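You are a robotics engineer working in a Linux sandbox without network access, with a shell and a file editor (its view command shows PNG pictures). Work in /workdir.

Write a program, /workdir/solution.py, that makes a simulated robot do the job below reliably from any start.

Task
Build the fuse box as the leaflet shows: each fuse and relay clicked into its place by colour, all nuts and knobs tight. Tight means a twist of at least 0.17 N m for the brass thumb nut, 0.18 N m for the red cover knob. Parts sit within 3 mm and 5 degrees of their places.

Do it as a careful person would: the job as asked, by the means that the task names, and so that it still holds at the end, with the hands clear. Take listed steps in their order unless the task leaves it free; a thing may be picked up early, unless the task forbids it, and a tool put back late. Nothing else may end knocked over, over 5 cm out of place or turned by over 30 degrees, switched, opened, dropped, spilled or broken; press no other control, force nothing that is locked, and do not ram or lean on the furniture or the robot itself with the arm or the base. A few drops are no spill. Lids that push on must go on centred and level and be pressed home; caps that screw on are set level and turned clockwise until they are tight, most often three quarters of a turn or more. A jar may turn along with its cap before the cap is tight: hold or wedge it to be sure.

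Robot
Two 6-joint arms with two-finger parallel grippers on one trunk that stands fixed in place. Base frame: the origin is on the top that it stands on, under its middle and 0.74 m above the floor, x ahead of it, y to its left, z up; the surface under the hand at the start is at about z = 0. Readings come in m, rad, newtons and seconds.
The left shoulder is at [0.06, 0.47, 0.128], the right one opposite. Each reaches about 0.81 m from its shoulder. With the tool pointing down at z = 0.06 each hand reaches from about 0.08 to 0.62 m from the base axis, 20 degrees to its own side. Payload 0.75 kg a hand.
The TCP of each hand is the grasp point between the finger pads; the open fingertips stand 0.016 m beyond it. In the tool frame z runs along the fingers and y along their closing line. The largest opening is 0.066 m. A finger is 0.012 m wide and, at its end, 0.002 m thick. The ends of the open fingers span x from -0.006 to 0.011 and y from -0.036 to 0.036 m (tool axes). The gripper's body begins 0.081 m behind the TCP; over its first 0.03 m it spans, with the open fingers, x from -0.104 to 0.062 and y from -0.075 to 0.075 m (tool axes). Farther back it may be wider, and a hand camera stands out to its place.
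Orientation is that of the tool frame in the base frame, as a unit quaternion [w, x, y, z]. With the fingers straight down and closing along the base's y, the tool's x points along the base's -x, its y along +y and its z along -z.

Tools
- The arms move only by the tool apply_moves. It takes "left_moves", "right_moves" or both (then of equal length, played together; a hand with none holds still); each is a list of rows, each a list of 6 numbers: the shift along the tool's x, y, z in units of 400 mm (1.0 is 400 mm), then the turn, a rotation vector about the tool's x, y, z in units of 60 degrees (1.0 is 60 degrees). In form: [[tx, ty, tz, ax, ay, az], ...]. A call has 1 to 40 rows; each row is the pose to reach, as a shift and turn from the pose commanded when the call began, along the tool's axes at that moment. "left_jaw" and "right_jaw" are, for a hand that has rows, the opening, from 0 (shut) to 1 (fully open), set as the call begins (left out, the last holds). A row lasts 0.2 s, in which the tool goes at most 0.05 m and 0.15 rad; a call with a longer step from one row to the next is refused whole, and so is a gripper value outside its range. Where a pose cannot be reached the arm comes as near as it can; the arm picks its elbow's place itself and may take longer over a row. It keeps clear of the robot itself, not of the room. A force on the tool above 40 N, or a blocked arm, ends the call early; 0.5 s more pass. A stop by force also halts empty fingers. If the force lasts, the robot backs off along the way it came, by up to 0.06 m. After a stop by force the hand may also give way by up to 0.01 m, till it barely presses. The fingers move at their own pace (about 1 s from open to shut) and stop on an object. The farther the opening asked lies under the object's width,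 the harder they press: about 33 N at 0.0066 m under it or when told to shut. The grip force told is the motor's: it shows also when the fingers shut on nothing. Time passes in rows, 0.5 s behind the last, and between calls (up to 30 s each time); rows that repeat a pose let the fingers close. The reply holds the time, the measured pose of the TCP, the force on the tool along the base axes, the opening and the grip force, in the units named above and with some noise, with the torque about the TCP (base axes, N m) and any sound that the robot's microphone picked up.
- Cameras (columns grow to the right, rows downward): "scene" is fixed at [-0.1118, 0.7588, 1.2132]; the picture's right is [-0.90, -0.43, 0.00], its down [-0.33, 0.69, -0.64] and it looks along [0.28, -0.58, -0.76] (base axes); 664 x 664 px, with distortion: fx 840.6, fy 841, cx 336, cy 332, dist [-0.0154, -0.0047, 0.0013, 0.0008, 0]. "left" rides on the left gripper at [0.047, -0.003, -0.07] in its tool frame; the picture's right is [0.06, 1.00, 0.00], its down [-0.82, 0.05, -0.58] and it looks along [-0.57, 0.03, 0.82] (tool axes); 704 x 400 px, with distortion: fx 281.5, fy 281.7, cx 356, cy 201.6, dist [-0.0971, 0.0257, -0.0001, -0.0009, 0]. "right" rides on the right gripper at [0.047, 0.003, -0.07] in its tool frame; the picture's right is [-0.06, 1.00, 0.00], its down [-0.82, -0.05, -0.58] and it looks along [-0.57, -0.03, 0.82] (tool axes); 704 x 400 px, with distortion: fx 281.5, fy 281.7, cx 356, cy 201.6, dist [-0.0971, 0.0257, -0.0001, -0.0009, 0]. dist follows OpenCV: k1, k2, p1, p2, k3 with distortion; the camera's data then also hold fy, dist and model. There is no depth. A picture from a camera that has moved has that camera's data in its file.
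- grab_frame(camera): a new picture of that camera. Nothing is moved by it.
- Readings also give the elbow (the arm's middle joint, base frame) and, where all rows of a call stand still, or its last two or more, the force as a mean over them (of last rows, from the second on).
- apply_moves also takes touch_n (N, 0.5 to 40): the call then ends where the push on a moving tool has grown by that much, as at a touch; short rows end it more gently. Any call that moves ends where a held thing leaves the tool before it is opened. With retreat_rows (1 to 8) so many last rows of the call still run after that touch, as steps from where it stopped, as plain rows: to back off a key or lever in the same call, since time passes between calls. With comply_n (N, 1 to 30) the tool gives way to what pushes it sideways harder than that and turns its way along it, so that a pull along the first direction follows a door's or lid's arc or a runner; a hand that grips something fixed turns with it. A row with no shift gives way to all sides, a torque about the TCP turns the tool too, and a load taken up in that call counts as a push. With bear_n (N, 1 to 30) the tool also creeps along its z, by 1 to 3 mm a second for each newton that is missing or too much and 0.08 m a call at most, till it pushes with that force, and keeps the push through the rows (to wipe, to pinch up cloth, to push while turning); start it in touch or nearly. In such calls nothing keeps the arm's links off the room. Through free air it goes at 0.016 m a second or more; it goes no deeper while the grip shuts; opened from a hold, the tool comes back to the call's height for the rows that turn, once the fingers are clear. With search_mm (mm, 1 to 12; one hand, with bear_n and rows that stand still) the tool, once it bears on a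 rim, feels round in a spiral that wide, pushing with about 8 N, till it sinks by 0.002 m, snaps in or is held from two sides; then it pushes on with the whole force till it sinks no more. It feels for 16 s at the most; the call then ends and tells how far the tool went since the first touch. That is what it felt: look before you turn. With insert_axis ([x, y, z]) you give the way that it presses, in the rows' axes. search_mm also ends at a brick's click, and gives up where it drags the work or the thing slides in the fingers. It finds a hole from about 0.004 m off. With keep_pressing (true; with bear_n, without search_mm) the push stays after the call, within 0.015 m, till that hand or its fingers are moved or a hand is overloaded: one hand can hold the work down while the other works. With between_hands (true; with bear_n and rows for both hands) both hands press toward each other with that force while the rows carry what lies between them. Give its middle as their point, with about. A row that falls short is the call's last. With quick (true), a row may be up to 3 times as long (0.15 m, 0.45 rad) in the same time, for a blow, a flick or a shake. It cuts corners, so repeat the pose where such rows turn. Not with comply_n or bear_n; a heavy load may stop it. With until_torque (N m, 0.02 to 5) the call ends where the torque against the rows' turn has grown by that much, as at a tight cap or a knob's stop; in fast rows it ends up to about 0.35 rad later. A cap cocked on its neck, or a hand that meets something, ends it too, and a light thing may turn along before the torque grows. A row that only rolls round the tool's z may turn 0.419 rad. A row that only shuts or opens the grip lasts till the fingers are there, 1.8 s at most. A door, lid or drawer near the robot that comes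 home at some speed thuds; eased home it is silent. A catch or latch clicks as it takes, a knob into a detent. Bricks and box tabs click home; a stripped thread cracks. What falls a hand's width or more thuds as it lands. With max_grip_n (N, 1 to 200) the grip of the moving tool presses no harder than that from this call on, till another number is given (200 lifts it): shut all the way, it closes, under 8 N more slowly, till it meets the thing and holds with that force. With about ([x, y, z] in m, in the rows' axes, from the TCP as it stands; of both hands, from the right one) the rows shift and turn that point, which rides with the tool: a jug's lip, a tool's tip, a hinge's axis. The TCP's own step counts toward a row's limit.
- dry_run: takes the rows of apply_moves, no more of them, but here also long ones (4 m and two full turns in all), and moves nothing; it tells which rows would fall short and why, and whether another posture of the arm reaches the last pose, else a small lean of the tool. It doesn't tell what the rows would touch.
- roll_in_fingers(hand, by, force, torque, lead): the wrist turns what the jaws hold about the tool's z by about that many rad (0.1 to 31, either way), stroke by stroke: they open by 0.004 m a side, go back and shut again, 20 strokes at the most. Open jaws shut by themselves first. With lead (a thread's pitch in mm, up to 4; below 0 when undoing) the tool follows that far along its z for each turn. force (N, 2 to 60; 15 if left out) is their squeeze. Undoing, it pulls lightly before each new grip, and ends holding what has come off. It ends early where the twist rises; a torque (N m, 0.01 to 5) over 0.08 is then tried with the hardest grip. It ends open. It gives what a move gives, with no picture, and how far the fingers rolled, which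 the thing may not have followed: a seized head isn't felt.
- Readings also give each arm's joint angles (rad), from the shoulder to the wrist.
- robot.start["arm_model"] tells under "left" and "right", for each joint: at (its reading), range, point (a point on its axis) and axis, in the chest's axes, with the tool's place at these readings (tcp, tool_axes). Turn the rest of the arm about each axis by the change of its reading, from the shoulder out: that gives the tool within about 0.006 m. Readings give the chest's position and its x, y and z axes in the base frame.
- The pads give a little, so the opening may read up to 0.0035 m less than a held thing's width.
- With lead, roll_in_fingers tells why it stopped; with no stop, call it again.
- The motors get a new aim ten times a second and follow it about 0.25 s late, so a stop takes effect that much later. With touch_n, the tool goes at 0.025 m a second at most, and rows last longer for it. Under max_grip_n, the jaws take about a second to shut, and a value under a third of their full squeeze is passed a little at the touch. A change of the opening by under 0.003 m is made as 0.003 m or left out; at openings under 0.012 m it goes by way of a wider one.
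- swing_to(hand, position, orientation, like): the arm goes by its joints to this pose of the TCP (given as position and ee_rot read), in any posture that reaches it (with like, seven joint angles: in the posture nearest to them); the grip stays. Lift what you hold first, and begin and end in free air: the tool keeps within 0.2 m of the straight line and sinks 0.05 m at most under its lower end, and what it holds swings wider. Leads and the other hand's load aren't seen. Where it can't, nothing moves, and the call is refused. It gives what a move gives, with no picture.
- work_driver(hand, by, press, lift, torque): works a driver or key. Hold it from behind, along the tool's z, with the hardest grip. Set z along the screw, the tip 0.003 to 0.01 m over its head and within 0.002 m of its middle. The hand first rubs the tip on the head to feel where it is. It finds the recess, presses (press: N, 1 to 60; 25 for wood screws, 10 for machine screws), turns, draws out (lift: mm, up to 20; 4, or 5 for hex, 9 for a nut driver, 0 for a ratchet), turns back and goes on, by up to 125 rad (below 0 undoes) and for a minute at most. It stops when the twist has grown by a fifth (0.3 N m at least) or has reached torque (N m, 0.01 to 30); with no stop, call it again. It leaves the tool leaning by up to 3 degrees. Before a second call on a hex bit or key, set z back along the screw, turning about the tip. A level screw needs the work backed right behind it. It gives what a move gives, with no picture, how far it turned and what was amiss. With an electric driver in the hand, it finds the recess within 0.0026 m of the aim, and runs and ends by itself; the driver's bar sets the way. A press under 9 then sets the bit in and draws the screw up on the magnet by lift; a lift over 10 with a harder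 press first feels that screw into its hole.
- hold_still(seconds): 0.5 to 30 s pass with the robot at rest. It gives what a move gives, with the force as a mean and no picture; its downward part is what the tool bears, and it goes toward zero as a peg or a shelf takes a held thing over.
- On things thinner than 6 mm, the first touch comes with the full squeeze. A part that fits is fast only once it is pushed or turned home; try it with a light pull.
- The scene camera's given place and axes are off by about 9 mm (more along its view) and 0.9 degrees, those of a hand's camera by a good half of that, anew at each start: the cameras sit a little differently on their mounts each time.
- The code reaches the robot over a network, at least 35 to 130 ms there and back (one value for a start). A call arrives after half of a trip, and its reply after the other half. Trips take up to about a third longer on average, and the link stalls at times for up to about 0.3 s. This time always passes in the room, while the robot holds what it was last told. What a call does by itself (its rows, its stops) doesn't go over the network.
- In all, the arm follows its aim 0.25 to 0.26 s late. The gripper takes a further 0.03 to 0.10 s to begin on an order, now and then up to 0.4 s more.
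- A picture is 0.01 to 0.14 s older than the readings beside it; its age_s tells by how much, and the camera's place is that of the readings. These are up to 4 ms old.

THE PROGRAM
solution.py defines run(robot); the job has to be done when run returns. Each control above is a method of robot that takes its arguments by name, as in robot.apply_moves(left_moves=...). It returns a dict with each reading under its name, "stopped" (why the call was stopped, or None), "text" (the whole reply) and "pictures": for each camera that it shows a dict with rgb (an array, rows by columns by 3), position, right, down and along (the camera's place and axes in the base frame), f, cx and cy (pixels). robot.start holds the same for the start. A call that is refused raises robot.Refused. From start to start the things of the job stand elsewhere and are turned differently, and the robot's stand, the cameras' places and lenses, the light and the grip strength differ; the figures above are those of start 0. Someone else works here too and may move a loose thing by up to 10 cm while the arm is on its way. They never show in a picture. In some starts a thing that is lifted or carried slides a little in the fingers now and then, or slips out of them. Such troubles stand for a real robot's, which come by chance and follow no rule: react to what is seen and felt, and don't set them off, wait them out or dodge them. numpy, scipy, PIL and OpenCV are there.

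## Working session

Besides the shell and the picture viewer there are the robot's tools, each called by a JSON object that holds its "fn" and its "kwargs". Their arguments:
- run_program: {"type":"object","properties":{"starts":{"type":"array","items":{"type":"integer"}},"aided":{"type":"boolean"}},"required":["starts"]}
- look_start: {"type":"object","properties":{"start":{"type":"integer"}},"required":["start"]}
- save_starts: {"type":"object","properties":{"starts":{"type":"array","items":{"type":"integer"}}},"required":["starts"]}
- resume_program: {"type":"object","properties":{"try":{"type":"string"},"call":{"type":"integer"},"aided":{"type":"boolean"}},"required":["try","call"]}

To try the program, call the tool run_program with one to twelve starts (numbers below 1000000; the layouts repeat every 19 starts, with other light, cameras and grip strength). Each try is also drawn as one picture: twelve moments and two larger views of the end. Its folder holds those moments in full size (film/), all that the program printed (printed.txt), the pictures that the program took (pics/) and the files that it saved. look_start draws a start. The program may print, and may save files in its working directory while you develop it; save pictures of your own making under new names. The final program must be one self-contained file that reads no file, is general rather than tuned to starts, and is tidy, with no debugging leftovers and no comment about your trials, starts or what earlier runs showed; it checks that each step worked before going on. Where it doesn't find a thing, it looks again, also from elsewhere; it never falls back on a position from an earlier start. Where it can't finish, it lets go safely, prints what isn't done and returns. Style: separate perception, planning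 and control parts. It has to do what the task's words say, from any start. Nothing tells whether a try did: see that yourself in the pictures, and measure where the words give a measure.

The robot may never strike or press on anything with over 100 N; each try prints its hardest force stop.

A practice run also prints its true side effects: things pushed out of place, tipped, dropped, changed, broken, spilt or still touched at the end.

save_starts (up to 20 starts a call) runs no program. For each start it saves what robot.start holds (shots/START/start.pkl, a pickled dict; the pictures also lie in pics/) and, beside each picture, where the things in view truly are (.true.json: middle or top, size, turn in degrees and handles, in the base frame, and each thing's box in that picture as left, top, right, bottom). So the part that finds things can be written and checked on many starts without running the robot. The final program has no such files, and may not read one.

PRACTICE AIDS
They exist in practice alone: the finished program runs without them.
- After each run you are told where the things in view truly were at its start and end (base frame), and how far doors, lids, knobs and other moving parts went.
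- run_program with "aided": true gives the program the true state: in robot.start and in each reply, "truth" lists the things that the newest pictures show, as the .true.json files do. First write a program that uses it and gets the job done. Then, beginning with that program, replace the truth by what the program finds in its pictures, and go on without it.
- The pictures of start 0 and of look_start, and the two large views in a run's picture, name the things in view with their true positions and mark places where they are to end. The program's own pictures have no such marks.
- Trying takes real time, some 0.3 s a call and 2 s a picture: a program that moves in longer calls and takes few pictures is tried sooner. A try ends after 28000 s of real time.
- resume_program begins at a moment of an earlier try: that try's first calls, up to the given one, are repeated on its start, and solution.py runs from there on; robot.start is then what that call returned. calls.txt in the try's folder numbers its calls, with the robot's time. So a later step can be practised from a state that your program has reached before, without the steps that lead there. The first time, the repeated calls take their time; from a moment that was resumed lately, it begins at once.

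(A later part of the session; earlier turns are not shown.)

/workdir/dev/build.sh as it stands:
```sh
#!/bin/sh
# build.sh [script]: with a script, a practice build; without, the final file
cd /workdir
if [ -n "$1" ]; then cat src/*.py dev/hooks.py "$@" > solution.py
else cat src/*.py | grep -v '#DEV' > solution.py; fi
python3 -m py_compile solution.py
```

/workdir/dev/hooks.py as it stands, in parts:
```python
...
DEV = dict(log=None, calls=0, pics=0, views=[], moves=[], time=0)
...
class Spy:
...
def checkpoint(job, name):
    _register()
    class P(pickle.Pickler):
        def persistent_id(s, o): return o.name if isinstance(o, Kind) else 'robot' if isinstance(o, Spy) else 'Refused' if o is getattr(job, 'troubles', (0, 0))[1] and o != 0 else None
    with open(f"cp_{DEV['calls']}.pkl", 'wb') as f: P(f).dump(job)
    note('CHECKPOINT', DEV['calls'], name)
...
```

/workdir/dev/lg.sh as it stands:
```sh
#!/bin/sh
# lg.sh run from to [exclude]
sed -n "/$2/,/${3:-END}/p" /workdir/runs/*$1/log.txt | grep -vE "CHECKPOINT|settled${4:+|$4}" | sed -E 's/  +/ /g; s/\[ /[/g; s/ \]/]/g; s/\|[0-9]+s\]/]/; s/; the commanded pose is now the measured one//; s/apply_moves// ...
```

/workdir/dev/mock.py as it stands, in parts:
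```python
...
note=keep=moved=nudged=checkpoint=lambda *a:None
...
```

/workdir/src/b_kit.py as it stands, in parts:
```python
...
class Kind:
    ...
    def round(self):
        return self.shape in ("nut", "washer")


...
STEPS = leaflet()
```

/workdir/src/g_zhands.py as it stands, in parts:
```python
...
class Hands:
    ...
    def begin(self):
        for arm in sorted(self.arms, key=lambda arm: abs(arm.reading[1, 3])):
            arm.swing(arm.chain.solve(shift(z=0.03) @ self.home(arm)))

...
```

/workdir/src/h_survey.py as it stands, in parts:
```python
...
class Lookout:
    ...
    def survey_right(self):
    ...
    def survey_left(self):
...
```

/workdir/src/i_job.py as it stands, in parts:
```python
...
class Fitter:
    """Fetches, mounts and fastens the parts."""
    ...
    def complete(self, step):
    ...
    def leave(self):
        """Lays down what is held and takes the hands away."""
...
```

```bash
cd /workdir; cat dev/mock.py; cat dev/lib.py | head -80; cat dev/v.py
```

```text
# kinematic dry run of the job logic: perfect vision, no physics
exec(open('/workdir/dev/lib.py').read())
import traceback
note=keep=moved=nudged=checkpoint=lambda *a:None
class Mock:
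    class Refused(Exception): pass
    def __init__(s,n):
        s.start=start_of(n); s.t=0; s.calls=0; s.pics=0; s.kind=None; s.turned=0; s.warn=set()
        s.a={h:Arm(s,h) for h in('left','right')}; s.cmd={h:a.reading for h,a in s.a.items()}; s.q={h:a.joints for h,a in s.a.items()}; s.w={h:.066 for h in s.a}
    def reply(s,h,**k):
        c=s.a[h].chain; q=s.q[h]+c.lag(s.q[h])[0]; P=c.forward(q)[0]; x,y,z,w=Rotation.from_matrix(P[:3,:3]).as_quat(); a=np.zeros(7); a[c.used]=q; s.calls+=1
        return {h+'_position':origin(P),h+'_ee_rot':[w,x,y,z],h+'_joint angles':a,h+'_width':s.w[h],h+'_contact_force':0,h+'_moment':0,h+'_grip_force':0,'stopped':None,**k}
    def swing_to(s,hand,position,orientation,like):
        w,x,y,z=orientation; s.cmd[hand]=frame(position,Rotation.from_quat([x,y,z,w]).as_matrix()); c=s.a[hand].chain; s.q[hand]=c.solve(s.cmd[hand],np.array(like)[c.used]); s.t+=1; return s.reply(hand)
    def grab_frame(s,camera): s.pics+=1; return s.start
    def apply_moves(s,**k):
        h='left' if 'left_moves' in k else 'right'; c=s.a[h].chain; last=P0=s.cmd[h]; assert len(k[h+'_moves'])<=40
        F=s.F; w=s.w[h]
        if h+'_jaw' in k: s.w[h]=k[h+'_jaw']*.066 or s.kind.size[1]-.001
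        for i,r in enumerate(k[h+'_moves']):
            P=P0@twist(np.array(r)*ROW_UNITS); assert steps_for(last,P,.05,.419 if not np.any(r[:5]) else .15)<=1; last=P; s.q[h]=c.solve(P,s.q[h])
            if (s.q[h]<c.limits[:,0]).any() or (s.q[h]>c.limits[:,1]).any(): s.warn.add(f'limit {h} {np.argmax((s.q[h]<c.limits[:,0])|(s.q[h]>c.limits[:,1]))+1} {s.step}')
            if s.kind and i%2==0:
                o=w+np.clip(s.w[h]-w,-.013*i,.013*i); pts=gripper_points(o); pts=pts[pts[:,2]<.012]
                d=clearance(carry(c.forward(s.q[h]+c.lag(s.q[h])[0])[0],pts),F.bench.solids(s.part))
                if d<-.001 and not s.pushing:
                    W=carry(c.forward(s.q[h]+c.lag(s.q[h])[0])[0],pts); so=min(F.bench.solids(s.part),key=lambda o:o.distance(W).min()); j=so.distance(W).argmin()
                    s.warn.add(f'hit {h} {s.step} {[f.name for f in traceback.extract_stack()[3:-3]]} {(so.size*1000).round()} z{pts[j,2]*1000:.0f} {d*1000:.0f}')
        s.t+=.2*len(k[h+'_moves'])+.6; x={}; s.cmd[h]=last
        if 'until_torque' in k:
            s.turned+=r[5]*ROW_UNITS[5]
            if s.turned>40: x['stopped']='torque'
        r=s.reply(h,heard='snap' if s.pushing else None,**x)
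        if x: s.cmd[h]=reading_of(r,h)
        return r
fit_model=lambda views,model,guess,spread:(model(np.array([.1,.1,.2])),Fit(guess,200,1.,np.eye(6)*1e-8))[1]
refine=lambda views,model,pose,guess,spread:Fit(guess,200,1.,np.eye(6)*1e-8)
find_mount=lambda views,told:told
calibrate=lambda S:{s.thing:TRUE[s.thing] for s in S}; calibrate.last=np.zeros(2)
find_landmark=lambda view,name,scales=1:Fit(TRUE[name],200,1.,np.eye(6)*1e-8)
sort_by_colour=lambda v,p,k:list(k)
Lookout.discover=lambda s,views,kind,middle,astray=None:TRUE[kind]
_mv=Arm.move
def mv(s,*g,**k): s.robot.pushing=k.get('push',0)>10; _mv(s,*g,**k); s.robot.pushing=False if not k.get('push') else s.robot.pushing
Arm.move=mv
_tr=Arm.track
def tr(s,goals,speed):
    try: return _tr(s,goals,speed)
    except Setback:
        print([f.name for f in traceback.extract_stack()[1:]],s.side,s.joints,P6(s.pose),[(P6(g),round(s.chain.ease(g),2)) for g in goals]); raise
Arm.track=tr; ATTEMPTS=1
for n in map(int,sys.argv[1:]):
    T={t['name']:t for t in truth(n)}; L=lambda t,z=0:level(*t['centre'][:2],z,np.radians(t['yaw']))
    off=round((np.mean([t['centre'][1] for t in truth(n) if 'blade' in t['name']])+.45)/.05)*.05; tray=level(.38,.16+off,0,-np.pi/2)
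    TRUE={'box':L(T['fuse box body'])@shift(y=-.034),'cover':L(T['clear cover']),'rack':level(.26,-.45+off,0,-np.pi/2),'tray':tray,MAIN_FUSE:[L(T['main fuse'],.006)@turn(Z,np.pi/2)],
          WASHER:[tray@frame(p) for p in PEGS],NUT:[tray@shift(-.015,0,.006),tray@shift(-.065,.022,.006)],KNOB:[tray@shift(-.075,-.025,.006),tray@shift(-.107,.02,.006)]}
    r=Mock(n); r.step='survey'; F=r.F=Fitter(r); t0=time.time(); ways=[]
    try:
        F.hands.begin(); F.lookout.survey_right(); F.lookout.survey_left(); ts=[round(r.t)]
        for st in STEPS:
            r.kind=st.kind; r.turned=0; r.step=str(st); r.part=F.bench.loose(st.kind)[0]; F.complete(st); ts.append(round(r.t)); ways.append(F.way.arm.side[0]+(str(round(-F.way.lean/DEG)) if F.way.lean else ''))
        F.leave()
    except Exception: traceback.print_exc()
    print(n,' '.join(ways),'t',ts[0],np.diff(ts)[[0,1,3,5,10,-3,-2,-1]] if len(ts)>20 else ts,round(r.t),'calls',r.calls,'pics',r.pics,'cpu',round(time.time()-t0),sorted(r.warn),flush=True)
import glob,pickle,json,sys,time
for _f in sorted(glob.glob('/workdir/src/*.py')): exec(compile(open(_f).read(),_f,'exec'))
np.set_printoptions(precision=2,suppress=True,linewidth=170)
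def qpose(l,h):
    q=l[h+'_ee_rot']; return frame(l[h+'_position'],Rotation.from_quat([q[1],q[2],q[3],q[0]]).as_matrix())
def start_of(s): return pickle.load(open(f'/workdir/shots/{s}/start.pkl','rb'))
def truth(s): return json.load(open(f'/workdir/shots/{s%19}/pics/000_scene.true.json'))['things']
def P6(p): return np.r_[origin(p)*1000,np.degrees(untwist(inverse(levelled(p))@p)[3:5]),np.degrees(yaw_of(p))]
def draw(view,items,scale=2,crop=None):
    im=(255*(view.rgb[:,:,::-1]/255)**0.7*(0.6+0.4*view.clear[...,None])).astype(np.uint8)
    im=cv2.resize(im,None,fx=scale,fy=scale,interpolation=cv2.INTER_CUBIC); allp=[]
    for k,(model,pose) in enumerate(items):
        for e in model(origin(inverse(pose)@view.pose)):
            for p in view.project(pose,e.points):
                p=(p+0.5)*scale-0.5; allp.append(p); cv2.circle(im,(int(p[0]*4),int(p[1]*4)),4,[(0,255,0),(255,0,255),(0,255,255)][k%3],-1,cv2.LINE_AA,2)
    if crop:
        c=np.mean(allp,0); im=cv2.getRectSubPix(im,crop,(float(np.clip(c[0],0,im.shape[1])),float(np.clip(c[1],0,im.shape[0]))))
    return im[::-1,::-1].copy()
def sheet(ims,cols,name='/workdir/tmp/a.png'):
    ims=list(ims)
    while len(ims)%cols: ims.append(np.zeros_like(ims[0]))
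    cv2.imwrite(name,np.vstack([np.hstack(ims[k:k+cols]) for k in range(0,len(ims),cols)]))
def records(f):
    out=[]
    with open(f,'rb') as h:
        while True:
            try: out.append(pickle.load(h))
            except EOFError: return out
def rundir(r):
    return r if '/' in r else sorted(glob.glob(f'/workdir/runs/*{r}'))[-1]
def load_view(r,rec):
    f=sorted(g for g in glob.glob(rundir(r)+'/pics/*.png') if '/000_' not in g and 'scene' not in g)
    f=sorted(f,key=lambda g:int(g.split('/')[-1].split('_')[0]))[rec['index']-1+(1 if rec.get('resumed') else 0)]
    p=json.load(open(f[:-4]+'.json')); p['rgb']=cv2.imread(f)[:,:,::-1]
    v=View(p); v.raw=p['rgb']; v.__dict__.update(rec); hide_fingers(v); return v
def views_of(r,idx=None):
    R=records(rundir(r)+'/views.pkl')
    n=len([g for g in glob.glob(rundir(r)+'/pics/*.png') if '/000_' not in g and 'scene' not in g])
    for x in R: x['resumed']=n>len(R)
    return [load_view(r,R[i-1]) for i in (idx if idx is not None else range(1,len(R)+1))]
def cal_views(r,idx):
    Ld,Rd,Lm,Rm,B=pickle.load(open(rundir(r)+'/cal.pkl','rb')); vs=views_of(r,idx)
    for v in vs:
        ch=Chain.__new__(Chain); ch.__dict__=Ld if v.side=='left' else Rd
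        v.hand=ch.truly(v.joints)[0]; v.pose=v.hand@(Lm if v.side=='left' else Rm); hide_fingers(v)
    return vs,B
def ortho(v,pose,w,h,cell,grid=0.01):
    xs=np.arange(-w/2,w/2,cell); ys=np.arange(h/2,-h/2,-cell)
    P=np.stack(np.meshgrid(xs,ys,[0.]),-1)[:,:,0]
    im=cv2.remap(np.ascontiguousarray(v.raw[:,:,::-1]),v.project(pose,P).astype(np.float32),None,cv2.INTER_CUBIC)
    im=(255*(im/255.)**0.75).astype(np.uint8)
    for gx in np.arange(-50,50)*grid:
        for gy in np.arange(-50,50)*grid:
            cv2.circle(im,(int(round((gx+w/2)/cell)),int(round((h/2-gy)/cell))),3 if abs(gx)+abs(gy)<1e-9 else 1,(0,255,0),-1)
    return im
def scatter(sets,title='',size=(340,280),lim=None):
    im=np.full((size[1],size[0],3),255,np.uint8); A=np.vstack([np.c_[x,y] for x,y in sets]); lo,hi=(A.min(0),A.max(0)) if lim is None else map(np.array,lim)
    f=lambda x,y:(int(15+(x-lo[0])/(hi[0]-lo[0]+1e-9)*(size[0]-30)),int(size[1]-15-(y-lo[1])/(hi[1]-lo[1]+1e-9)*(size[1]-45)))
    cv2.line(im,f(lo[0],0),f(hi[0],0),(180,)*3); cv2.line(im,f(0,lo[1]),f(0,hi[1]),(180,)*3); cv2.rectangle(im,f(*lo),f(*hi),(0,0,0))
    for k,(x,y) in enumerate(sets):
        for a,b in zip(x,y): cv2.circle(im,f(a,b),2,[(255,0,0),(0,0,255),(0,160,0),(0,0,0)][k%4],-1)
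    cv2.putText(im,f'{title} x{lo[0]:.1f}..{hi[0]:.1f} y{lo[1]:.1f}..{hi[1]:.1f}',(3,15),0,.42,(0,0,0)); return im

def drawfit(v,m,pose,scale=3,crop=(340,280),label=''):
    P=Profiles([v],m,pose,2); o,s=P.peaks(); px=np.vstack([v.project(pose,e.points) for e in m(origin(inverse(pose)@v.pose)) if len(e.points)])[P.shown]
    im=cv2.resize(np.ascontiguousarray(v.raw[:,:,::-1]),None,fx=scale,fy=scale,interpolation=cv2.INTER_CUBIC); px=(px+.5)*scale-.5
    for p,a,b,n in zip(px,o,s,P.noises): cv2.circle(im,(int(p[0]*4),int(p[1]*4)),6,(255,0,255) if b<.5 else (0,255,0) if abs(a)<.5+.6*n else (255,255,0),-1,cv2.LINE_AA,2)
    c=(px.min(0)+px.max(0))/2; im=cv2.getRectSubPix(im,crop,(float(c[0]),float(c[1])))[::-1,::-1].copy(); cv2.putText(im,label,(3,14),0,.5,(0,255,255)); return im
from lib import *
# v.py run cols scale crop idx...
r,cols,sc,cr=sys.argv[1],int(sys.argv[2]),float(sys.argv[3]),int(sys.argv[4]); ims=[]
for v in views_of(r,[int(i) for i in sys.argv[5:]]):
    im=v.raw[::-1,::-1,::-1][:,cr:704-cr].copy(); im=cv2.resize(im,None,fx=sc,fy=sc,interpolation=cv2.INTER_CUBIC if sc>1 else cv2.INTER_AREA)
    cv2.putText(im,f'p{v.index}',(4,14),0,0.5,(0,255,255),1); ims.append(im)
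sheet(ims,cols)
```

```bash
cd /workdir; sed -i 's/s.turned>40/s.turned>10/' dev/mock.py; cat > exp/full.py <<'EOF'
def run(robot):
    robot = Spy(robot); F = Fitter(robot); done = 0
    try:
        F.hands.begin(); F.lookout.survey_right(); F.lookout.survey_left()
        for step in STEPS:
            checkpoint(F, str(step)); F.complete(step); done += 1
    except F.troubles as e: note('STOPPED', e)
    except Exception: note('CRASH', traceback.format_exc()); print('CRASH')
    F.leave(); note('END'); print('done', done, 'time', round(DEV['time']))
ATTEMPTS = 4
EOF
cd dev; (OMP_NUM_THREADS=1 python3 mock.py 1 > ../tmp/m1.txt 2>&1 & OMP_NUM_THREADS=1 python3 mock.py 15 > ../tmp/m2.txt 2>&1; wait); cut -c1-1500 ../tmp/m1.txt ../tmp/m2.txt
```

```text
Traceback (most recent call last):
  File "/workdir/dev/mock.py", line 61, in <module>
    r.kind=st.kind; r.turned=0; r.step=str(st); r.part=F.bench.loose(st.kind)[0]; F.complete(st); ts.append(round(r.t)); ways.append(F.way.arm.side[0]+(str(round(-F.way.lean/DEG)) if F.way.lean else ''))
                                                                                  ~~~~~~~~~~^^^^
  File "/workdir/src/i_job.py", line 30, in complete
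    raise Setback(f"gave up on {step}")
Setback: gave up on part 19 (red knob)
part 19 (red knob): it does not get tight
1 r r r r r r r r r r r r r r r r r l16 t 112 [112, 164, 223, 283, 384, 494, 523, 552, 582, 611, 639, 668, 696, 725, 755, 784, 813, 843, 875] 903 calls 395 pics 100 cpu 21 []
Traceback (most recent call last):
  File "/workdir/dev/mock.py", line 61, in <module>
    r.kind=st.kind; r.turned=0; r.step=str(st); r.part=F.bench.loose(st.kind)[0]; F.complete(st); ts.append(round(r.t)); ways.append(F.way.arm.side[0]+(str(round(-F.way.lean/DEG)) if F.way.lean else ''))
                                                                                  ~~~~~~~~~~^^^^
  File "/workdir/src/i_job.py", line 30, in complete
    raise Setback(f"gave up on {step}")
Setback: gave up on part 19 (red knob)
part 19 (red knob): it does not get tight
15 r r r r r r r r r r r r r r r r r r40 t 112 [112, 166, 225, 285, 387, 492, 521, 550, 578, 607, 635, 664, 693, 722, 751, 780, 810, 839, 866] 899 calls 394 pics 100 cpu 19 []
```

```bash
cd /workdir; dev/build.sh exp/full.py
```

```text
(no output)
```

{"fn": "run_program", "kwargs": {"starts": [38,39,40,41,42,43,44,45], "aided": true}}

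```text
start 38: the program ran to its end; ended at 803 s after 409 calls; force stops 0; side effects: none; picture: runs/014_start38/film.png
truly, at the start (base frame, m): fuse box body middle [0.268, -0.143, 0.039], turned -63.0 degrees; main fuse middle [0.38, 0.068, 0.014], turned -89.0 degrees; flat washer middle [0.358, 0.115, 0.016], turned -90.0 degrees; flat washer middle [0.402, 0.115, 0.016], turned -90.0 degrees; clear cover middle [0.181, 0.175, 0.026], turned -88.0 degrees; red blade fuse middle [0.225, -0.492, 0.022], turned -90.0 degrees; yellow blade fuse middle [0.225, -0.352, 0.022], turned -90.0 degrees; green blade fuse middle [0.225, -0.548, 0.022], turned -90.0 degrees; orange blade fuse middle [0.225, -0.408, 0.022], turned -90.0 degrees; yellow blade fuse middle [0.225, -0.436, 0.022], turned -90.0 degrees; red blade fuse middle [0.225, -0.38, 0.022], turned -90.0 degrees; orange blade fuse middle [0.225, -0.52, 0.022], turned -90.0 degrees; green blade fuse middle [0.225, -0.464, 0.022], turned -90.0 degrees; grey power relay middle [0.295, -0.479, 0.024], turned -90.0 degrees; blue power relay middle [0.295, -0.363, 0.024], turned -90.0 degrees; blue power relay middle [0.295, -0.537, 0.024], turned -90.0 degrees
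truly, at the end (base frame, m): fuse box body middle [0.261, -0.147, 0.039], turned -67.0 degrees; main fuse middle [0.258, -0.225, 0.041], turned -67.0 degrees; flat washer middle [0.281, -0.215, 0.04], turned -44.0 degrees; clear cover middle [0.181, 0.175, 0.026], turned -88.0 degrees; red blade fuse middle [0.225, -0.492, 0.022], turned -90.0 degrees; yellow blade fuse middle [0.225, -0.352, 0.022], turned -90.0 degrees; green blade fuse middle [0.225, -0.548, 0.022], turned -90.0 degrees; orange blade fuse middle [0.225, -0.408, 0.022], turned -90.0 degrees; yellow blade fuse middle [0.225, -0.436, 0.022], turned -90.0 degrees; red blade fuse middle [0.225, -0.38, 0.022], turned -90.0 degrees; orange blade fuse middle [0.225, -0.52, 0.022], turned -90.0 degrees; green blade fuse middle [0.225, -0.464, 0.022], turned -90.0 degrees; grey power relay middle [0.295, -0.479, 0.024], turned -90.0 degrees; blue power relay middle [0.295, -0.363, 0.024], turned -90.0 degrees; blue power relay middle [0.295, -0.537, 0.024], turned -90.0 degrees; white power relay middle [0.295, -0.421, 0.024], turned -90.0 degrees
part 5 (brass nut): it does not show in its place
part 5 (brass nut): stopped in row 4 (right hand): the held thing left the tool; the commanded pose is now the measured one
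part 5 (brass nut): the brass nut was not found
part 5 (brass nut): the brass nut was not found
done 4 time 803

start 39: the program ran to its end; ended at 685 s after 322 calls; force stops 0; side effects: none; picture: runs/014_start39/film.png
truly, at the start (base frame, m): fuse box body middle [0.247, -0.114, 0.039], turned -93.0 degrees; main fuse middle [0.375, 0.067, 0.014], turned -90.0 degrees; flat washer middle [0.368, 0.134, 0.007], turned -88.0 degrees; flat washer middle [0.404, 0.127, 0.012], turned -87.0 degrees; clear cover middle [0.15, 0.178, 0.026], turned -103.0 degrees; red blade fuse middle [0.225, -0.492, 0.022], turned -90.0 degrees; yellow blade fuse middle [0.225, -0.352, 0.022], turned -90.0 degrees; green blade fuse middle [0.225, -0.548, 0.022], turned -90.0 degrees; orange blade fuse middle [0.225, -0.408, 0.022], turned -90.0 degrees; yellow blade fuse middle [0.225, -0.436, 0.022], turned -90.0 degrees; red blade fuse middle [0.225, -0.38, 0.022], turned -90.0 degrees; orange blade fuse middle [0.225, -0.52, 0.022], turned -90.0 degrees; green blade fuse middle [0.225, -0.464, 0.022], turned -90.0 degrees; grey power relay middle [0.295, -0.479, 0.024], turned -90.0 degrees; blue power relay middle [0.295, -0.363, 0.024], turned -90.0 degrees; blue power relay middle [0.295, -0.537, 0.024], turned -90.0 degrees
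truly, at the end (base frame, m): fuse box body middle [0.253, -0.135, 0.039], turned -102.0 degrees; main fuse middle [0.205, -0.197, 0.041], turned -102.0 degrees; flat washer middle [0.18, -0.191, 0.04], turned -34.0 degrees; flat washer middle [0.23, -0.201, 0.04], turned -15.0 degrees; clear cover middle [0.15, 0.178, 0.026], turned -103.0 degrees; red blade fuse middle [0.225, -0.492, 0.022], turned -90.0 degrees; yellow blade fuse middle [0.225, -0.352, 0.022], turned -90.0 degrees; green blade fuse middle [0.225, -0.548, 0.022], turned -90.0 degrees; orange blade fuse middle [0.225, -0.408, 0.022], turned -90.0 degrees; yellow blade fuse middle [0.225, -0.436, 0.022], turned -90.0 degrees; red blade fuse middle [0.225, -0.38, 0.022], turned -90.0 degrees; orange blade fuse middle [0.225, -0.52, 0.022], turned -90.0 degrees; green blade fuse middle [0.225, -0.464, 0.022], turned -90.0 degrees; grey power relay middle [0.295, -0.479, 0.024], turned -90.0 degrees; blue power relay middle [0.295, -0.363, 0.024], turned -90.0 degrees; blue power relay middle [0.295, -0.537, 0.024], turned -90.0 degrees
part 4 (brass nut): it does not show in its place
part 4 (brass nut): stopped in row 5 (right hand): the held thing left the tool; the commanded pose is now the measured one
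part 4 (brass nut): the brass nut was not found
part 4 (brass nut): the brass nut was not found
done 3 time 685

start 40: the program ran to its end; ended at 374 s after 183 calls; force stops 0; side effects: none; picture: runs/014_start40/film.png
truly, at the start (base frame, m): fuse box body middle [0.182, -0.123, 0.039], turned -77.0 degrees; main fuse middle [0.384, 0.112, 0.014], turned -80.0 degrees; flat washer middle [0.356, 0.153, 0.012], turned -78.0 degrees; flat washer middle [0.404, 0.184, 0.007], turned -92.0 degrees; clear cover middle [0.127, 0.221, 0.026], turned -73.0 degrees; red blade fuse middle [0.225, -0.442, 0.022], turned -90.0 degrees; yellow blade fuse middle [0.225, -0.302, 0.022], turned -90.0 degrees; green blade fuse middle [0.225, -0.498, 0.022], turned -90.0 degrees; orange blade fuse middle [0.225, -0.358, 0.022], turned -90.0 degrees; yellow blade fuse middle [0.225, -0.386, 0.022], turned -90.0 degrees; red blade fuse middle [0.225, -0.33, 0.022], turned -90.0 degrees; orange blade fuse middle [0.225, -0.47, 0.022], turned -90.0 degrees; green blade fuse middle [0.225, -0.414, 0.022], turned -90.0 degrees; grey power relay middle [0.295, -0.429, 0.024], turned -90.0 degrees; blue power relay middle [0.295, -0.313, 0.024], turned -90.0 degrees; blue power relay middle [0.295, -0.487, 0.024], turned -90.0 degrees
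truly, at the end (base frame, m): fuse box body middle [0.182, -0.123, 0.039], turned -77.0 degrees; main fuse middle [0.165, -0.201, 0.041], turned -76.0 degrees; flat washer middle [0.356, 0.153, 0.012], turned -78.0 degrees; flat washer middle [0.404, 0.184, 0.007], turned -92.0 degrees; clear cover middle [0.127, 0.221, 0.026], turned -73.0 degrees; red blade fuse middle [0.225, -0.442, 0.022], turned -90.0 degrees; yellow blade fuse middle [0.225, -0.302, 0.022], turned -90.0 degrees; green blade fuse middle [0.225, -0.498, 0.022], turned -90.0 degrees; orange blade fuse middle [0.225, -0.358, 0.022], turned -90.0 degrees; yellow blade fuse middle [0.225, -0.386, 0.022], turned -90.0 degrees; red blade fuse middle [0.225, -0.33, 0.022], turned -90.0 degrees; orange blade fuse middle [0.225, -0.47, 0.022], turned -90.0 degrees; green blade fuse middle [0.225, -0.414, 0.022], turned -90.0 degrees; grey power relay middle [0.295, -0.429, 0.024], turned -90.0 degrees; blue power relay middle [0.295, -0.313, 0.024], turned -90.0 degrees; blue power relay middle [0.295, -0.487, 0.024], turned -90.0 degrees
part 1 (main fuse): it does not show in its place
part 1 (main fuse): it does not show in its place
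part 1 (main fuse): it does not go in
part 1 (main fuse): it does not show in its place
done 0 time 374

start 41: the program ran to its end; ended at 420 s after 190 calls; force stops 0; side effects: none; picture: runs/014_start41/film.png
truly, at the start (base frame, m): fuse box body middle [0.33, -0.132, 0.039], turned -101.0 degrees; main fuse middle [0.385, 0.059, 0.014], turned -92.0 degrees; flat washer middle [0.358, 0.095, 0.007], turned -89.0 degrees; flat washer middle [0.397, 0.096, 0.007], turned -87.0 degrees; clear cover middle [0.197, 0.176, 0.026], turned -85.0 degrees; red blade fuse middle [0.225, -0.492, 0.022], turned -90.0 degrees; yellow blade fuse middle [0.225, -0.352, 0.022], turned -90.0 degrees; green blade fuse middle [0.225, -0.548, 0.022], turned -90.0 degrees; orange blade fuse middle [0.225, -0.408, 0.022], turned -90.0 degrees; yellow blade fuse middle [0.225, -0.436, 0.022], turned -90.0 degrees; red blade fuse middle [0.225, -0.38, 0.022], turned -90.0 degrees; orange blade fuse middle [0.225, -0.52, 0.022], turned -90.0 degrees; green blade fuse middle [0.225, -0.464, 0.022], turned -90.0 degrees; grey power relay middle [0.295, -0.479, 0.024], turned -90.0 degrees; blue power relay middle [0.295, -0.363, 0.024], turned -90.0 degrees; blue power relay middle [0.295, -0.537, 0.024], turned -90.0 degrees
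truly, at the end (base frame, m): fuse box body middle [0.33, -0.132, 0.039], turned -101.0 degrees; main fuse middle [0.282, -0.194, 0.041], turned -102.0 degrees; flat washer middle [0.258, -0.19, 0.04], turned -54.0 degrees; flat washer middle [0.308, -0.2, 0.04], turned -54.0 degrees; clear cover middle [0.197, 0.176, 0.026], turned -85.0 degrees; red blade fuse middle [0.225, -0.492, 0.022], turned -90.0 degrees; yellow blade fuse middle [0.225, -0.352, 0.022], turned -90.0 degrees; green blade fuse middle [0.225, -0.548, 0.022], turned -90.0 degrees; orange blade fuse middle [0.225, -0.408, 0.022], turned -90.0 degrees; yellow blade fuse middle [0.225, -0.436, 0.022], turned -90.0 degrees; red blade fuse middle [0.225, -0.38, 0.022], turned -90.0 degrees; orange blade fuse middle [0.225, -0.52, 0.022], turned -90.0 degrees; green blade fuse middle [0.225, -0.464, 0.022], turned -90.0 degrees; grey power relay middle [0.295, -0.479, 0.024], turned -90.0 degrees; blue power relay middle [0.295, -0.363, 0.024], turned -90.0 degrees; blue power relay middle [0.295, -0.537, 0.024], turned -90.0 degrees
part 4 (brass nut): the brass nut is not where it was
part 4 (brass nut): the brass nut is out of reach
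part 4 (brass nut): the brass nut is out of reach
part 4 (brass nut): the brass nut is out of reach
done 3 time 420

start 42: the program ran to its end; ended at 856 s after 425 calls; force stops 0; side effects: none; picture: runs/014_start42/film.png
truly, at the start (base frame, m): fuse box body middle [0.199, -0.106, 0.039], turned -70.0 degrees; main fuse middle [0.381, 0.119, 0.014], turned -90.0 degrees; flat washer middle [0.358, 0.165, 0.016], turned -90.0 degrees; flat washer middle [0.402, 0.165, 0.016], turned -90.0 degrees; clear cover middle [0.127, 0.205, 0.026], turned -122.0 degrees; red blade fuse middle [0.225, -0.442, 0.022], turned -90.0 degrees; yellow blade fuse middle [0.225, -0.302, 0.022], turned -90.0 degrees; green blade fuse middle [0.225, -0.498, 0.022], turned -90.0 degrees; orange blade fuse middle [0.225, -0.358, 0.022], turned -90.0 degrees; yellow blade fuse middle [0.225, -0.386, 0.022], turned -90.0 degrees; red blade fuse middle [0.225, -0.33, 0.022], turned -90.0 degrees; orange blade fuse middle [0.225, -0.47, 0.022], turned -90.0 degrees; green blade fuse middle [0.225, -0.414, 0.022], turned -90.0 degrees; grey power relay middle [0.295, -0.429, 0.024], turned -90.0 degrees; blue power relay middle [0.295, -0.313, 0.024], turned -90.0 degrees; blue power relay middle [0.295, -0.487, 0.024], turned -90.0 degrees
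truly, at the end (base frame, m): fuse box body middle [0.153, -0.16, 0.039], turned -108.0 degrees; main fuse middle [0.099, -0.217, 0.041], turned -108.0 degrees; clear cover middle [0.127, 0.205, 0.026], turned -122.0 degrees; red blade fuse middle [0.225, -0.442, 0.022], turned -90.0 degrees; yellow blade fuse middle [0.225, -0.302, 0.022], turned -90.0 degrees; green blade fuse middle [0.225, -0.498, 0.022], turned -90.0 degrees; orange blade fuse middle [0.225, -0.358, 0.022], turned -90.0 degrees; yellow blade fuse middle [0.225, -0.386, 0.022], turned -90.0 degrees; red blade fuse middle [0.225, -0.33, 0.022], turned -90.0 degrees; orange blade fuse middle [0.225, -0.47, 0.022], turned -90.0 degrees; green blade fuse middle [0.225, -0.414, 0.022], turned -90.0 degrees; grey power relay middle [0.295, -0.429, 0.024], turned -90.0 degrees; blue power relay middle [0.295, -0.313, 0.024], turned -90.0 degrees; blue power relay middle [0.295, -0.487, 0.024], turned -90.0 degrees; white power relay middle [0.295, -0.371, 0.024], turned -90.0 degrees; brass thumb nut middle [0.123, -0.225, 0.048], turned -91.0 degrees
part 5 (brass nut): it does not show in its place
part 5 (brass nut): stopped in row 8 (right hand): the held thing left the tool; the commanded pose is now the measured one
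part 5 (brass nut): the brass nut was not found
part 5 (brass nut): the brass nut was not found
done 4 time 856

start 43: the program ran to its end; ended at 674 s after 330 calls; force stops 0; side effects: none; picture: runs/014_start43/film.png
truly, at the start (base frame, m): fuse box body middle [0.22, -0.151, 0.039], turned -97.0 degrees; main fuse middle [0.378, 0.078, 0.014], turned -88.0 degrees; flat washer middle [0.349, 0.155, 0.007], turned -93.0 degrees; flat washer middle [0.414, 0.13, 0.007], turned -89.0 degrees; clear cover middle [0.192, 0.201, 0.026], turned -105.0 degrees; red blade fuse middle [0.225, -0.492, 0.022], turned -90.0 degrees; yellow blade fuse middle [0.225, -0.352, 0.022], turned -90.0 degrees; green blade fuse middle [0.225, -0.548, 0.022], turned -90.0 degrees; orange blade fuse middle [0.225, -0.408, 0.022], turned -90.0 degrees; yellow blade fuse middle [0.225, -0.436, 0.022], turned -90.0 degrees; red blade fuse middle [0.225, -0.38, 0.022], turned -90.0 degrees; orange blade fuse middle [0.225, -0.52, 0.022], turned -90.0 degrees; green blade fuse middle [0.225, -0.464, 0.022], turned -90.0 degrees; grey power relay middle [0.295, -0.479, 0.024], turned -90.0 degrees; blue power relay middle [0.295, -0.363, 0.024], turned -90.0 degrees; blue power relay middle [0.295, -0.537, 0.024], turned -90.0 degrees
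truly, at the end (base frame, m): fuse box body middle [0.225, -0.177, 0.039], turned -110.0 degrees; main fuse middle [0.169, -0.233, 0.041], turned -111.0 degrees; flat washer middle [0.193, -0.241, 0.04], turned -64.0 degrees; flat washer middle [0.145, -0.224, 0.04], turned -143.0 degrees; clear cover middle [0.192, 0.201, 0.026], turned -105.0 degrees; red blade fuse middle [0.225, -0.492, 0.022], turned -90.0 degrees; yellow blade fuse middle [0.225, -0.352, 0.022], turned -90.0 degrees; green blade fuse middle [0.225, -0.548, 0.022], turned -90.0 degrees; orange blade fuse middle [0.225, -0.408, 0.022], turned -90.0 degrees; yellow blade fuse middle [0.225, -0.436, 0.022], turned -90.0 degrees; red blade fuse middle [0.225, -0.38, 0.022], turned -90.0 degrees; orange blade fuse middle [0.225, -0.52, 0.022], turned -90.0 degrees; green blade fuse middle [0.225, -0.464, 0.022], turned -90.0 degrees; grey power relay middle [0.295, -0.479, 0.024], turned -90.0 degrees; blue power relay middle [0.295, -0.363, 0.024], turned -90.0 degrees; blue power relay middle [0.295, -0.537, 0.024], turned -90.0 degrees
part 4 (brass nut): it does not show in its place
part 4 (brass nut): stopped in row 6 (right hand): the held thing left the tool; the commanded pose is now the measured one
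part 4 (brass nut): the brass nut was not found
part 4 (brass nut): the brass nut was not found
done 3 time 674

start 44: the program ran to its end; ended at 647 s after 316 calls; force stops 0; side effects: none; picture: runs/014_start44/film.png
truly, at the start (base frame, m): fuse box body middle [0.327, -0.153, 0.039], turned -93.0 degrees; main fuse middle [0.38, 0.06, 0.014], turned -90.0 degrees; flat washer middle [0.36, 0.101, 0.012], turned -101.0 degrees; flat washer middle [0.412, 0.13, 0.007], turned -92.0 degrees; clear cover middle [0.195, 0.195, 0.026], turned -70.0 degrees; red blade fuse middle [0.225, -0.492, 0.022], turned -90.0 degrees; yellow blade fuse middle [0.225, -0.352, 0.022], turned -90.0 degrees; green blade fuse middle [0.225, -0.548, 0.022], turned -90.0 degrees; orange blade fuse middle [0.225, -0.408, 0.022], turned -90.0 degrees; yellow blade fuse middle [0.225, -0.436, 0.022], turned -90.0 degrees; red blade fuse middle [0.225, -0.38, 0.022], turned -90.0 degrees; orange blade fuse middle [0.225, -0.52, 0.022], turned -90.0 degrees; green blade fuse middle [0.225, -0.464, 0.022], turned -90.0 degrees; grey power relay middle [0.295, -0.479, 0.024], turned -90.0 degrees; blue power relay middle [0.295, -0.363, 0.024], turned -90.0 degrees; blue power relay middle [0.295, -0.537, 0.024], turned -90.0 degrees
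truly, at the end (base frame, m): fuse box body middle [0.329, -0.183, 0.039], turned -114.0 degrees; main fuse middle [0.269, -0.235, 0.041], turned -114.0 degrees; flat washer middle [0.292, -0.244, 0.04], turned -34.0 degrees; flat washer middle [0.246, -0.224, 0.04], turned -47.0 degrees; clear cover middle [0.195, 0.195, 0.026], turned -70.0 degrees; red blade fuse middle [0.225, -0.492, 0.022], turned -90.0 degrees; yellow blade fuse middle [0.225, -0.352, 0.022], turned -90.0 degrees; green blade fuse middle [0.225, -0.548, 0.022], turned -90.0 degrees; orange blade fuse middle [0.225, -0.408, 0.022], turned -90.0 degrees; yellow blade fuse middle [0.225, -0.436, 0.022], turned -90.0 degrees; red blade fuse middle [0.225, -0.38, 0.022], turned -90.0 degrees; orange blade fuse middle [0.225, -0.52, 0.022], turned -90.0 degrees; green blade fuse middle [0.225, -0.464, 0.022], turned -90.0 degrees; grey power relay middle [0.295, -0.479, 0.024], turned -90.0 degrees; blue power relay middle [0.295, -0.363, 0.024], turned -90.0 degrees; blue power relay middle [0.295, -0.537, 0.024], turned -90.0 degrees
part 4 (brass nut): it does not show in its place
part 4 (brass nut): stopped in row 6 (right hand): the held thing left the tool; the commanded pose is now the measured one
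part 4 (brass nut): the brass nut was not found
part 4 (brass nut): the brass nut was not found
done 3 time 647

start 45: the program ran to its end; ended at 665 s after 321 calls; force stops 0; side effects: none; picture: runs/014_start45/film.png
truly, at the start (base frame, m): fuse box body middle [0.27, -0.063, 0.039], turned -90.0 degrees; main fuse middle [0.375, 0.171, 0.014], turned -87.0 degrees; flat washer middle [0.358, 0.215, 0.016], turned -90.0 degrees; flat washer middle [0.402, 0.215, 0.016], turned -90.0 degrees; clear cover middle [0.245, 0.252, 0.026], turned -86.0 degrees; red blade fuse middle [0.225, -0.392, 0.022], turned -90.0 degrees; yellow blade fuse middle [0.225, -0.252, 0.022], turned -90.0 degrees; green blade fuse middle [0.225, -0.448, 0.022], turned -90.0 degrees; red blade fuse middle [0.225, -0.28, 0.022], turned -90.0 degrees; orange blade fuse middle [0.225, -0.42, 0.022], turned -90.0 degrees; green blade fuse middle [0.225, -0.364, 0.022], turned -90.0 degrees; grey power relay middle [0.295, -0.379, 0.024], turned -90.0 degrees; blue power relay middle [0.295, -0.263, 0.024], turned -90.0 degrees; blue power relay middle [0.295, -0.437, 0.024], turned -90.0 degrees; white power relay middle [0.295, -0.321, 0.024], turned -90.0 degrees; brass thumb nut middle [0.355, 0.256, 0.013], turned -106.0 degrees
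truly, at the end (base frame, m): fuse box body middle [0.264, -0.065, 0.039], turned -92.0 degrees; main fuse middle [0.228, -0.134, 0.041], turned -92.0 degrees; flat washer middle [0.252, -0.136, 0.04], turned -67.0 degrees; flat washer middle [0.202, -0.133, 0.04], turned -81.0 degrees; clear cover middle [0.245, 0.252, 0.026], turned -86.0 degrees; red blade fuse middle [0.225, -0.392, 0.022], turned -90.0 degrees; yellow blade fuse middle [0.225, -0.252, 0.022], turned -90.0 degrees; green blade fuse middle [0.225, -0.448, 0.022], turned -90.0 degrees; orange blade fuse middle [0.225, -0.308, 0.022], turned -90.0 degrees; red blade fuse middle [0.225, -0.28, 0.022], turned -90.0 degrees; orange blade fuse middle [0.225, -0.42, 0.022], turned -90.0 degrees; green blade fuse middle [0.225, -0.364, 0.022], turned -90.0 degrees; grey power relay middle [0.295, -0.379, 0.024], turned -90.0 degrees; blue power relay middle [0.295, -0.263, 0.024], turned -90.0 degrees; blue power relay middle [0.295, -0.437, 0.024], turned -90.0 degrees; white power relay middle [0.295, -0.321, 0.024], turned -90.0 degrees
part 4 (brass nut): it does not show in its place
part 4 (brass nut): stopped in row 3 (right hand): the held thing left the tool; the commanded pose is now the measured one
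part 4 (brass nut): the brass nut was not found
part 4 (brass nut): the brass nut was not found
done 3 time 665
```

```bash
cd /workdir; dev/lg.sh 014_start44 "STEP part 1" | cut -c1-170
```

```text
[56|p26] STEP part 1 (main fuse) right 0.0 90.0
[58|p27] locate main fuse [386.3 57.3 4.4 -0. -0.2 -0.5] [0.3 -0.33 -0.97] 81 0.94
[62|p27] grasp main fuse tips [0.96 0.42 0.93] w 0.0179 25.0
[70|p28] locate main fuse [157.7 -17.9 -1.1 -0. 0.1 0.2] [1.34 2.52 -1.12] 81 0.94
[74|p28] grasp main fuse tips [0.99 0.72 -0.92] w 0.018 24.9
[77|p29] hold [0.4 -0.1 -0.4 0. -0.3 -0.1] 62 0.89
[77|p29] box [300.2 -153.7 0. 0.1 -0.1 -93.1] [0.1 -0.3 -0.1] 194 0.94
[80|p29] dipped [-0.7 -0. 15.4 -0.8 0.8 -0.1] [1.2, 0.2, 0.3]
[82|p30] hold [0.6 -0. 0.7 0. -1.7 -0.] 50 0.71
[82|p30] box [300.4 -153.4 -0.1 0. -0. -93.] [-0.3 0.2 0.] 161 0.93
[82|p30] in [-0.3 -0.5 13.2 -1.2 -0.7 -0.2] [0.6, 0.7, 0.4]
[83|p30] down [0.5 0. 1.7 0.1 -0.1 0.1] [0.6, 1.6, 1.9]
[86|p31] box [300.2 -153.5 0.1 0. -0.1 -93.1] [0.1 -0.2 -0.1] 288 0.89
[86|p31] seated? main fuse [0.2 0. 0. -0.1 0.1 0.2] 69 0.8
[86|p31] STEP part 2 (washer) right 0.0 90.0
[89|p32] locate washer [418.4 128.2 5.5 -0.3 0.5 0.] [0.17 0.02 -0.08] 48 1.0
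[94|p32] grasp washer tips [-0.27 0.44 -0.36] w 0.0173 24.8
[102|p33] locate washer [158.7 -18.4 -0.1 -0. 0. 0.] [1.68 2.25 -0.11] 48 1.0
[108|p33] grasp washer tips [-0.03 1.44 -0.28] w 0.0177 24.8
[111|p34] hold [-0.1 0. -0. -0. 0.2 0.] 41 0.85
[111|p34] box [300.5 -153.8 0. 0. -0.2 -93.] [0.3 0.3 0.] 212 0.96
[119|p34] dipped [-0.8 -0.4 14.4 -0.8 0.8 -0.3] [-1.7, -1.6, -1.1]
[122|p35] hold [0. 0. 0. -0. -0.4 -0.] 34 0.71
[122|p35] box [300.3 -153.4 -0.1 0. -0.1 -93.1] [-0.4 -0.1 -0.] 179 0.93
[122|p35] in [-1.1 -0.3 10. -1.4 0.9 -0.2] [-1.6, -1.7, -0.8]
[123|p35] down [-0.2 0.2 0.1 -0.1 0.2 0.2] [0.3, 1.0, -1.3]
[126|p36] box [300.2 -153.6 0.1 0. -0.1 -93.] [0.2 -0.2 0.1] 258 0.93
[126|p36] seated? washer [-0.1 0.4 -0.2 -0.1 0.1 0.] 39 0.81
[126|p36] STEP part 3 (washer) right 0.0 90.0
[131|p38] locate washer [366.3 99.6 10.4 -1.6 31. -89.7] [0.42 -0.42 -0.07] 89 0.93
[135|p38] grasp washer tips [-0.57 1.12 -1.88] w 0.0175 25.3
[143|p39] locate washer [159.6 -17.7 -0.1 -0. 0. -0.1] [1.47 3.04 -0.11] 48 1.0
[148|p39] grasp washer tips [-1.14 0.11 -0.24] w 0.0175 25.4
[151|p40] hold [0. 0.1 -0.1 -0. 0.4 0.] 43 0.9
[151|p40] box [300.2 -153.7 0. 0.1 -0.1 -93.1] [0.1 0. -0.] 234 0.86
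[155|p40] dipped [-0.5 -0.4 12.9 -0.9 0.8 -0.] [1.0, 0.3, 0.8]
[157|p41] hold [0. 0. 0. -0. -0.4 0.] 40 0.83
[157|p41] box [300.2 -153.4 0.2 0.1 -0.1 -93.1] [-0.3 -0. -0.] 191 0.85
[157|p41] in [-0.4 -0.4 10.6 -1.1 0.7 0.] [0.8, 1.8, 0.7]
[158|p41] down [0.2 0.8 1.2 -0.1 -0. 0.2] [1.3, 1.5, -0.3]
[161|p42] box [300.2 -153.5 -0.1 0. -0.1 -93.] [0.1 0. 0.1] 242 0.84
[161|p42] seated? washer [-0.4 0.6 -0.3 -0. -0.1 0.] 38 0.78
[161|p42] STEP part 4 (brass nut) right 0.0 180.0
[164|p43] locate brass nut [368.1 155.7 5.7 -0. -0. 0.] [0.06 -0.4 0.05] 51 0.96
[169|p43] grasp brass nut tips [0.29 0.1 1.17] w 0.0216 24.4
[177|p44] locate brass nut [160.3 -17.6 0.2 -0. 0. 0.] [1.24 3.18 0.16] 50 0.96
[181|p44] grasp brass nut tips [1.22 0.62 2.65] w 0.0216 24.8
[184|p45] hold [0.3 -0.1 -0.2 0. -0.1 0.] 47 0.88
[184|p45] box [300.5 -153.4 0.1 0.2 0.1 -93.1] [-0.1 0.3 -0.1] 221 0.8
[186|p45] dipped [-0.4 0.5 10.2 0.7 0.7 0.4] [-0.1, -0.6, -0.4]
[188|p46] hold [0.1 0. -0.1 -0. -0.4 0.] 49 0.92
[188|p46] box [300.2 -153.3 -0. 0. 0.1 -93.2] [-0.2 -0.3 -0.] 208 0.83
[188|p46] sunk True [-0.5 0.6 7.9 0.7 0.5 0.4]
[190|p46] in [-0.5 0.3 7.2 -0.7 -0.5 -56.7] [0.1, -1.0, 13.0]
[194|p47] box [300.3 -153.3 0.2 -0. 0.2 -93.3] [0.1 0. -0.1] 137 0.96
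[194|p47] nut [0.1 0.3 0. -0. 0. -0.] 0.83
[198|p47] stroke 5.79 z 47.7 tips [-1.21 0.37 8.41] [-0.05, 0.2, -0.04] 0.0214
[201|p48] box [300.1 -154.6 0. 0. 0.2 -93.1] [1.3 -0.1 0.2] 141 0.95
[201|p48] nut [0. 0.3 0. -0. 0. -0.] 0.83
[205|p48] stroke 5.79 z 46.5 tips [-1.22 1.01 9.19] [-0.04, 0.24, -0.05] 0.0214
[208|p49] box [299.4 -155.9 -0. 0. 0.2 -93.1] [1.4 -0.6 0.] 138 0.95
[208|p49] nut [0.1 0.3 0. 0. 0. -0.] 0.82
[212|p49] stroke 5.8 z 45.4 tips [0.5 0.7 8.89] [0.02, 0.18, -0.01] 0.0214
[215|p50] box [298.7 -156.2 -0. 0. 0.2 -93.3] [0.3 -0.7 -0.1] 139 0.94
[215|p50] nut [0. 0.3 0. 0. 0. -0.] 0.83
[220|p50] stroke 5.79 z 44.2 tips [0.72 0.79 9.45] [-0.04, 0.18, 0.04] 0.0214
[223|p51] box [298.5 -156.3 0.1 0. 0.2 -93.5] [0.1 -0.2 -0.3] 138 0.94
[223|p51] nut [0.1 0.3 0.1 0. 0. -0.] 0.81
[226|p51] stroke 5.79 z 43.1 tips [0.58 0.22 8.62] [-0.06, 0.14, 0.04] 0.0213
[229|p52] box [298.3 -156.6 0.2 0. 0.2 -93.5] [0.3 -0.2 0.] 140 0.95
[229|p52] nut [-0. 0.4 0. -0. -0. -0.] 0.77
[232|p52] stroke 5.79 z 41.9 tips [-0.56 1.1 7.83] [0.19, 0.03, 0.02] 0.0214
[235|p53] box [297.9 -156.8 0.2 0.1 0.1 -93.7] [0.3 -0.4 -0.2] 131 0.93
[235|p53] nut [0.2 0.1 0.1 0. 0. -0.] 0.77
[241|p53] <   15 (right hand): TQ 
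[242|p53] stroke 2.23 z 41.5 tips [-0.21 0.59 8.12] [0.08, -0.12, -0.01] 0.0214
[243|p53] <   4 (right hand): TQ 
[244|p53] tighten 0.081 True
[248|p54] box [296.7 -157.2 0. 0.1 -0. -94.1] [0.4 -1.2 -0.4] 257 0.82
[248|p54] seated? brass nut [-1.1 0.3 3.3 -0.2 -0.7 0.] 50 0.94
[248|p54] SETBACK part 4 (brass nut) it does not show in its place
[250|p54] STEP part 4 (brass nut) right 0.0 180.0
[252|p55] locate brass nut [265.8 -227. 45. -0.3 -0.6 85.9] [-0.03 0.24 0.11] 52 0.98
[256|p55] grasp brass nut tips [-0.22 0.16 0.05] w 0.0214 25.1
[259|p56] hold [0.1 0. -1.9 -0. 0.8 0.] 38 0.72
[259|p56] box [296.9 -157.3 -0.8 0.1 -0.2 -93.4] [0.1 0.2 0.7] 99 0.38
[261|p57] hold [0.6 -0. -1.2 0. 0.7 0.] 39 0.74
[261|p57] box [296.7 -155.2 0. 0. -0. -94.] [-2. -0.1 0.1] 95 0.35
[262|p57] <   6 (right hand): the held thing left the tool {'heard': 'thud'}
[262|p57] SETBACK part 4 (brass nut)  6 (right hand): the held thing left the tool
[289|p69] SETBACK part 4 (brass nut) the brass nut was not found
[314|p81] SETBACK part 4 (brass nut) the brass nut was not found
[315|p81] STOPPED gave up on part 4 (brass nut)
[316|p81] END
```

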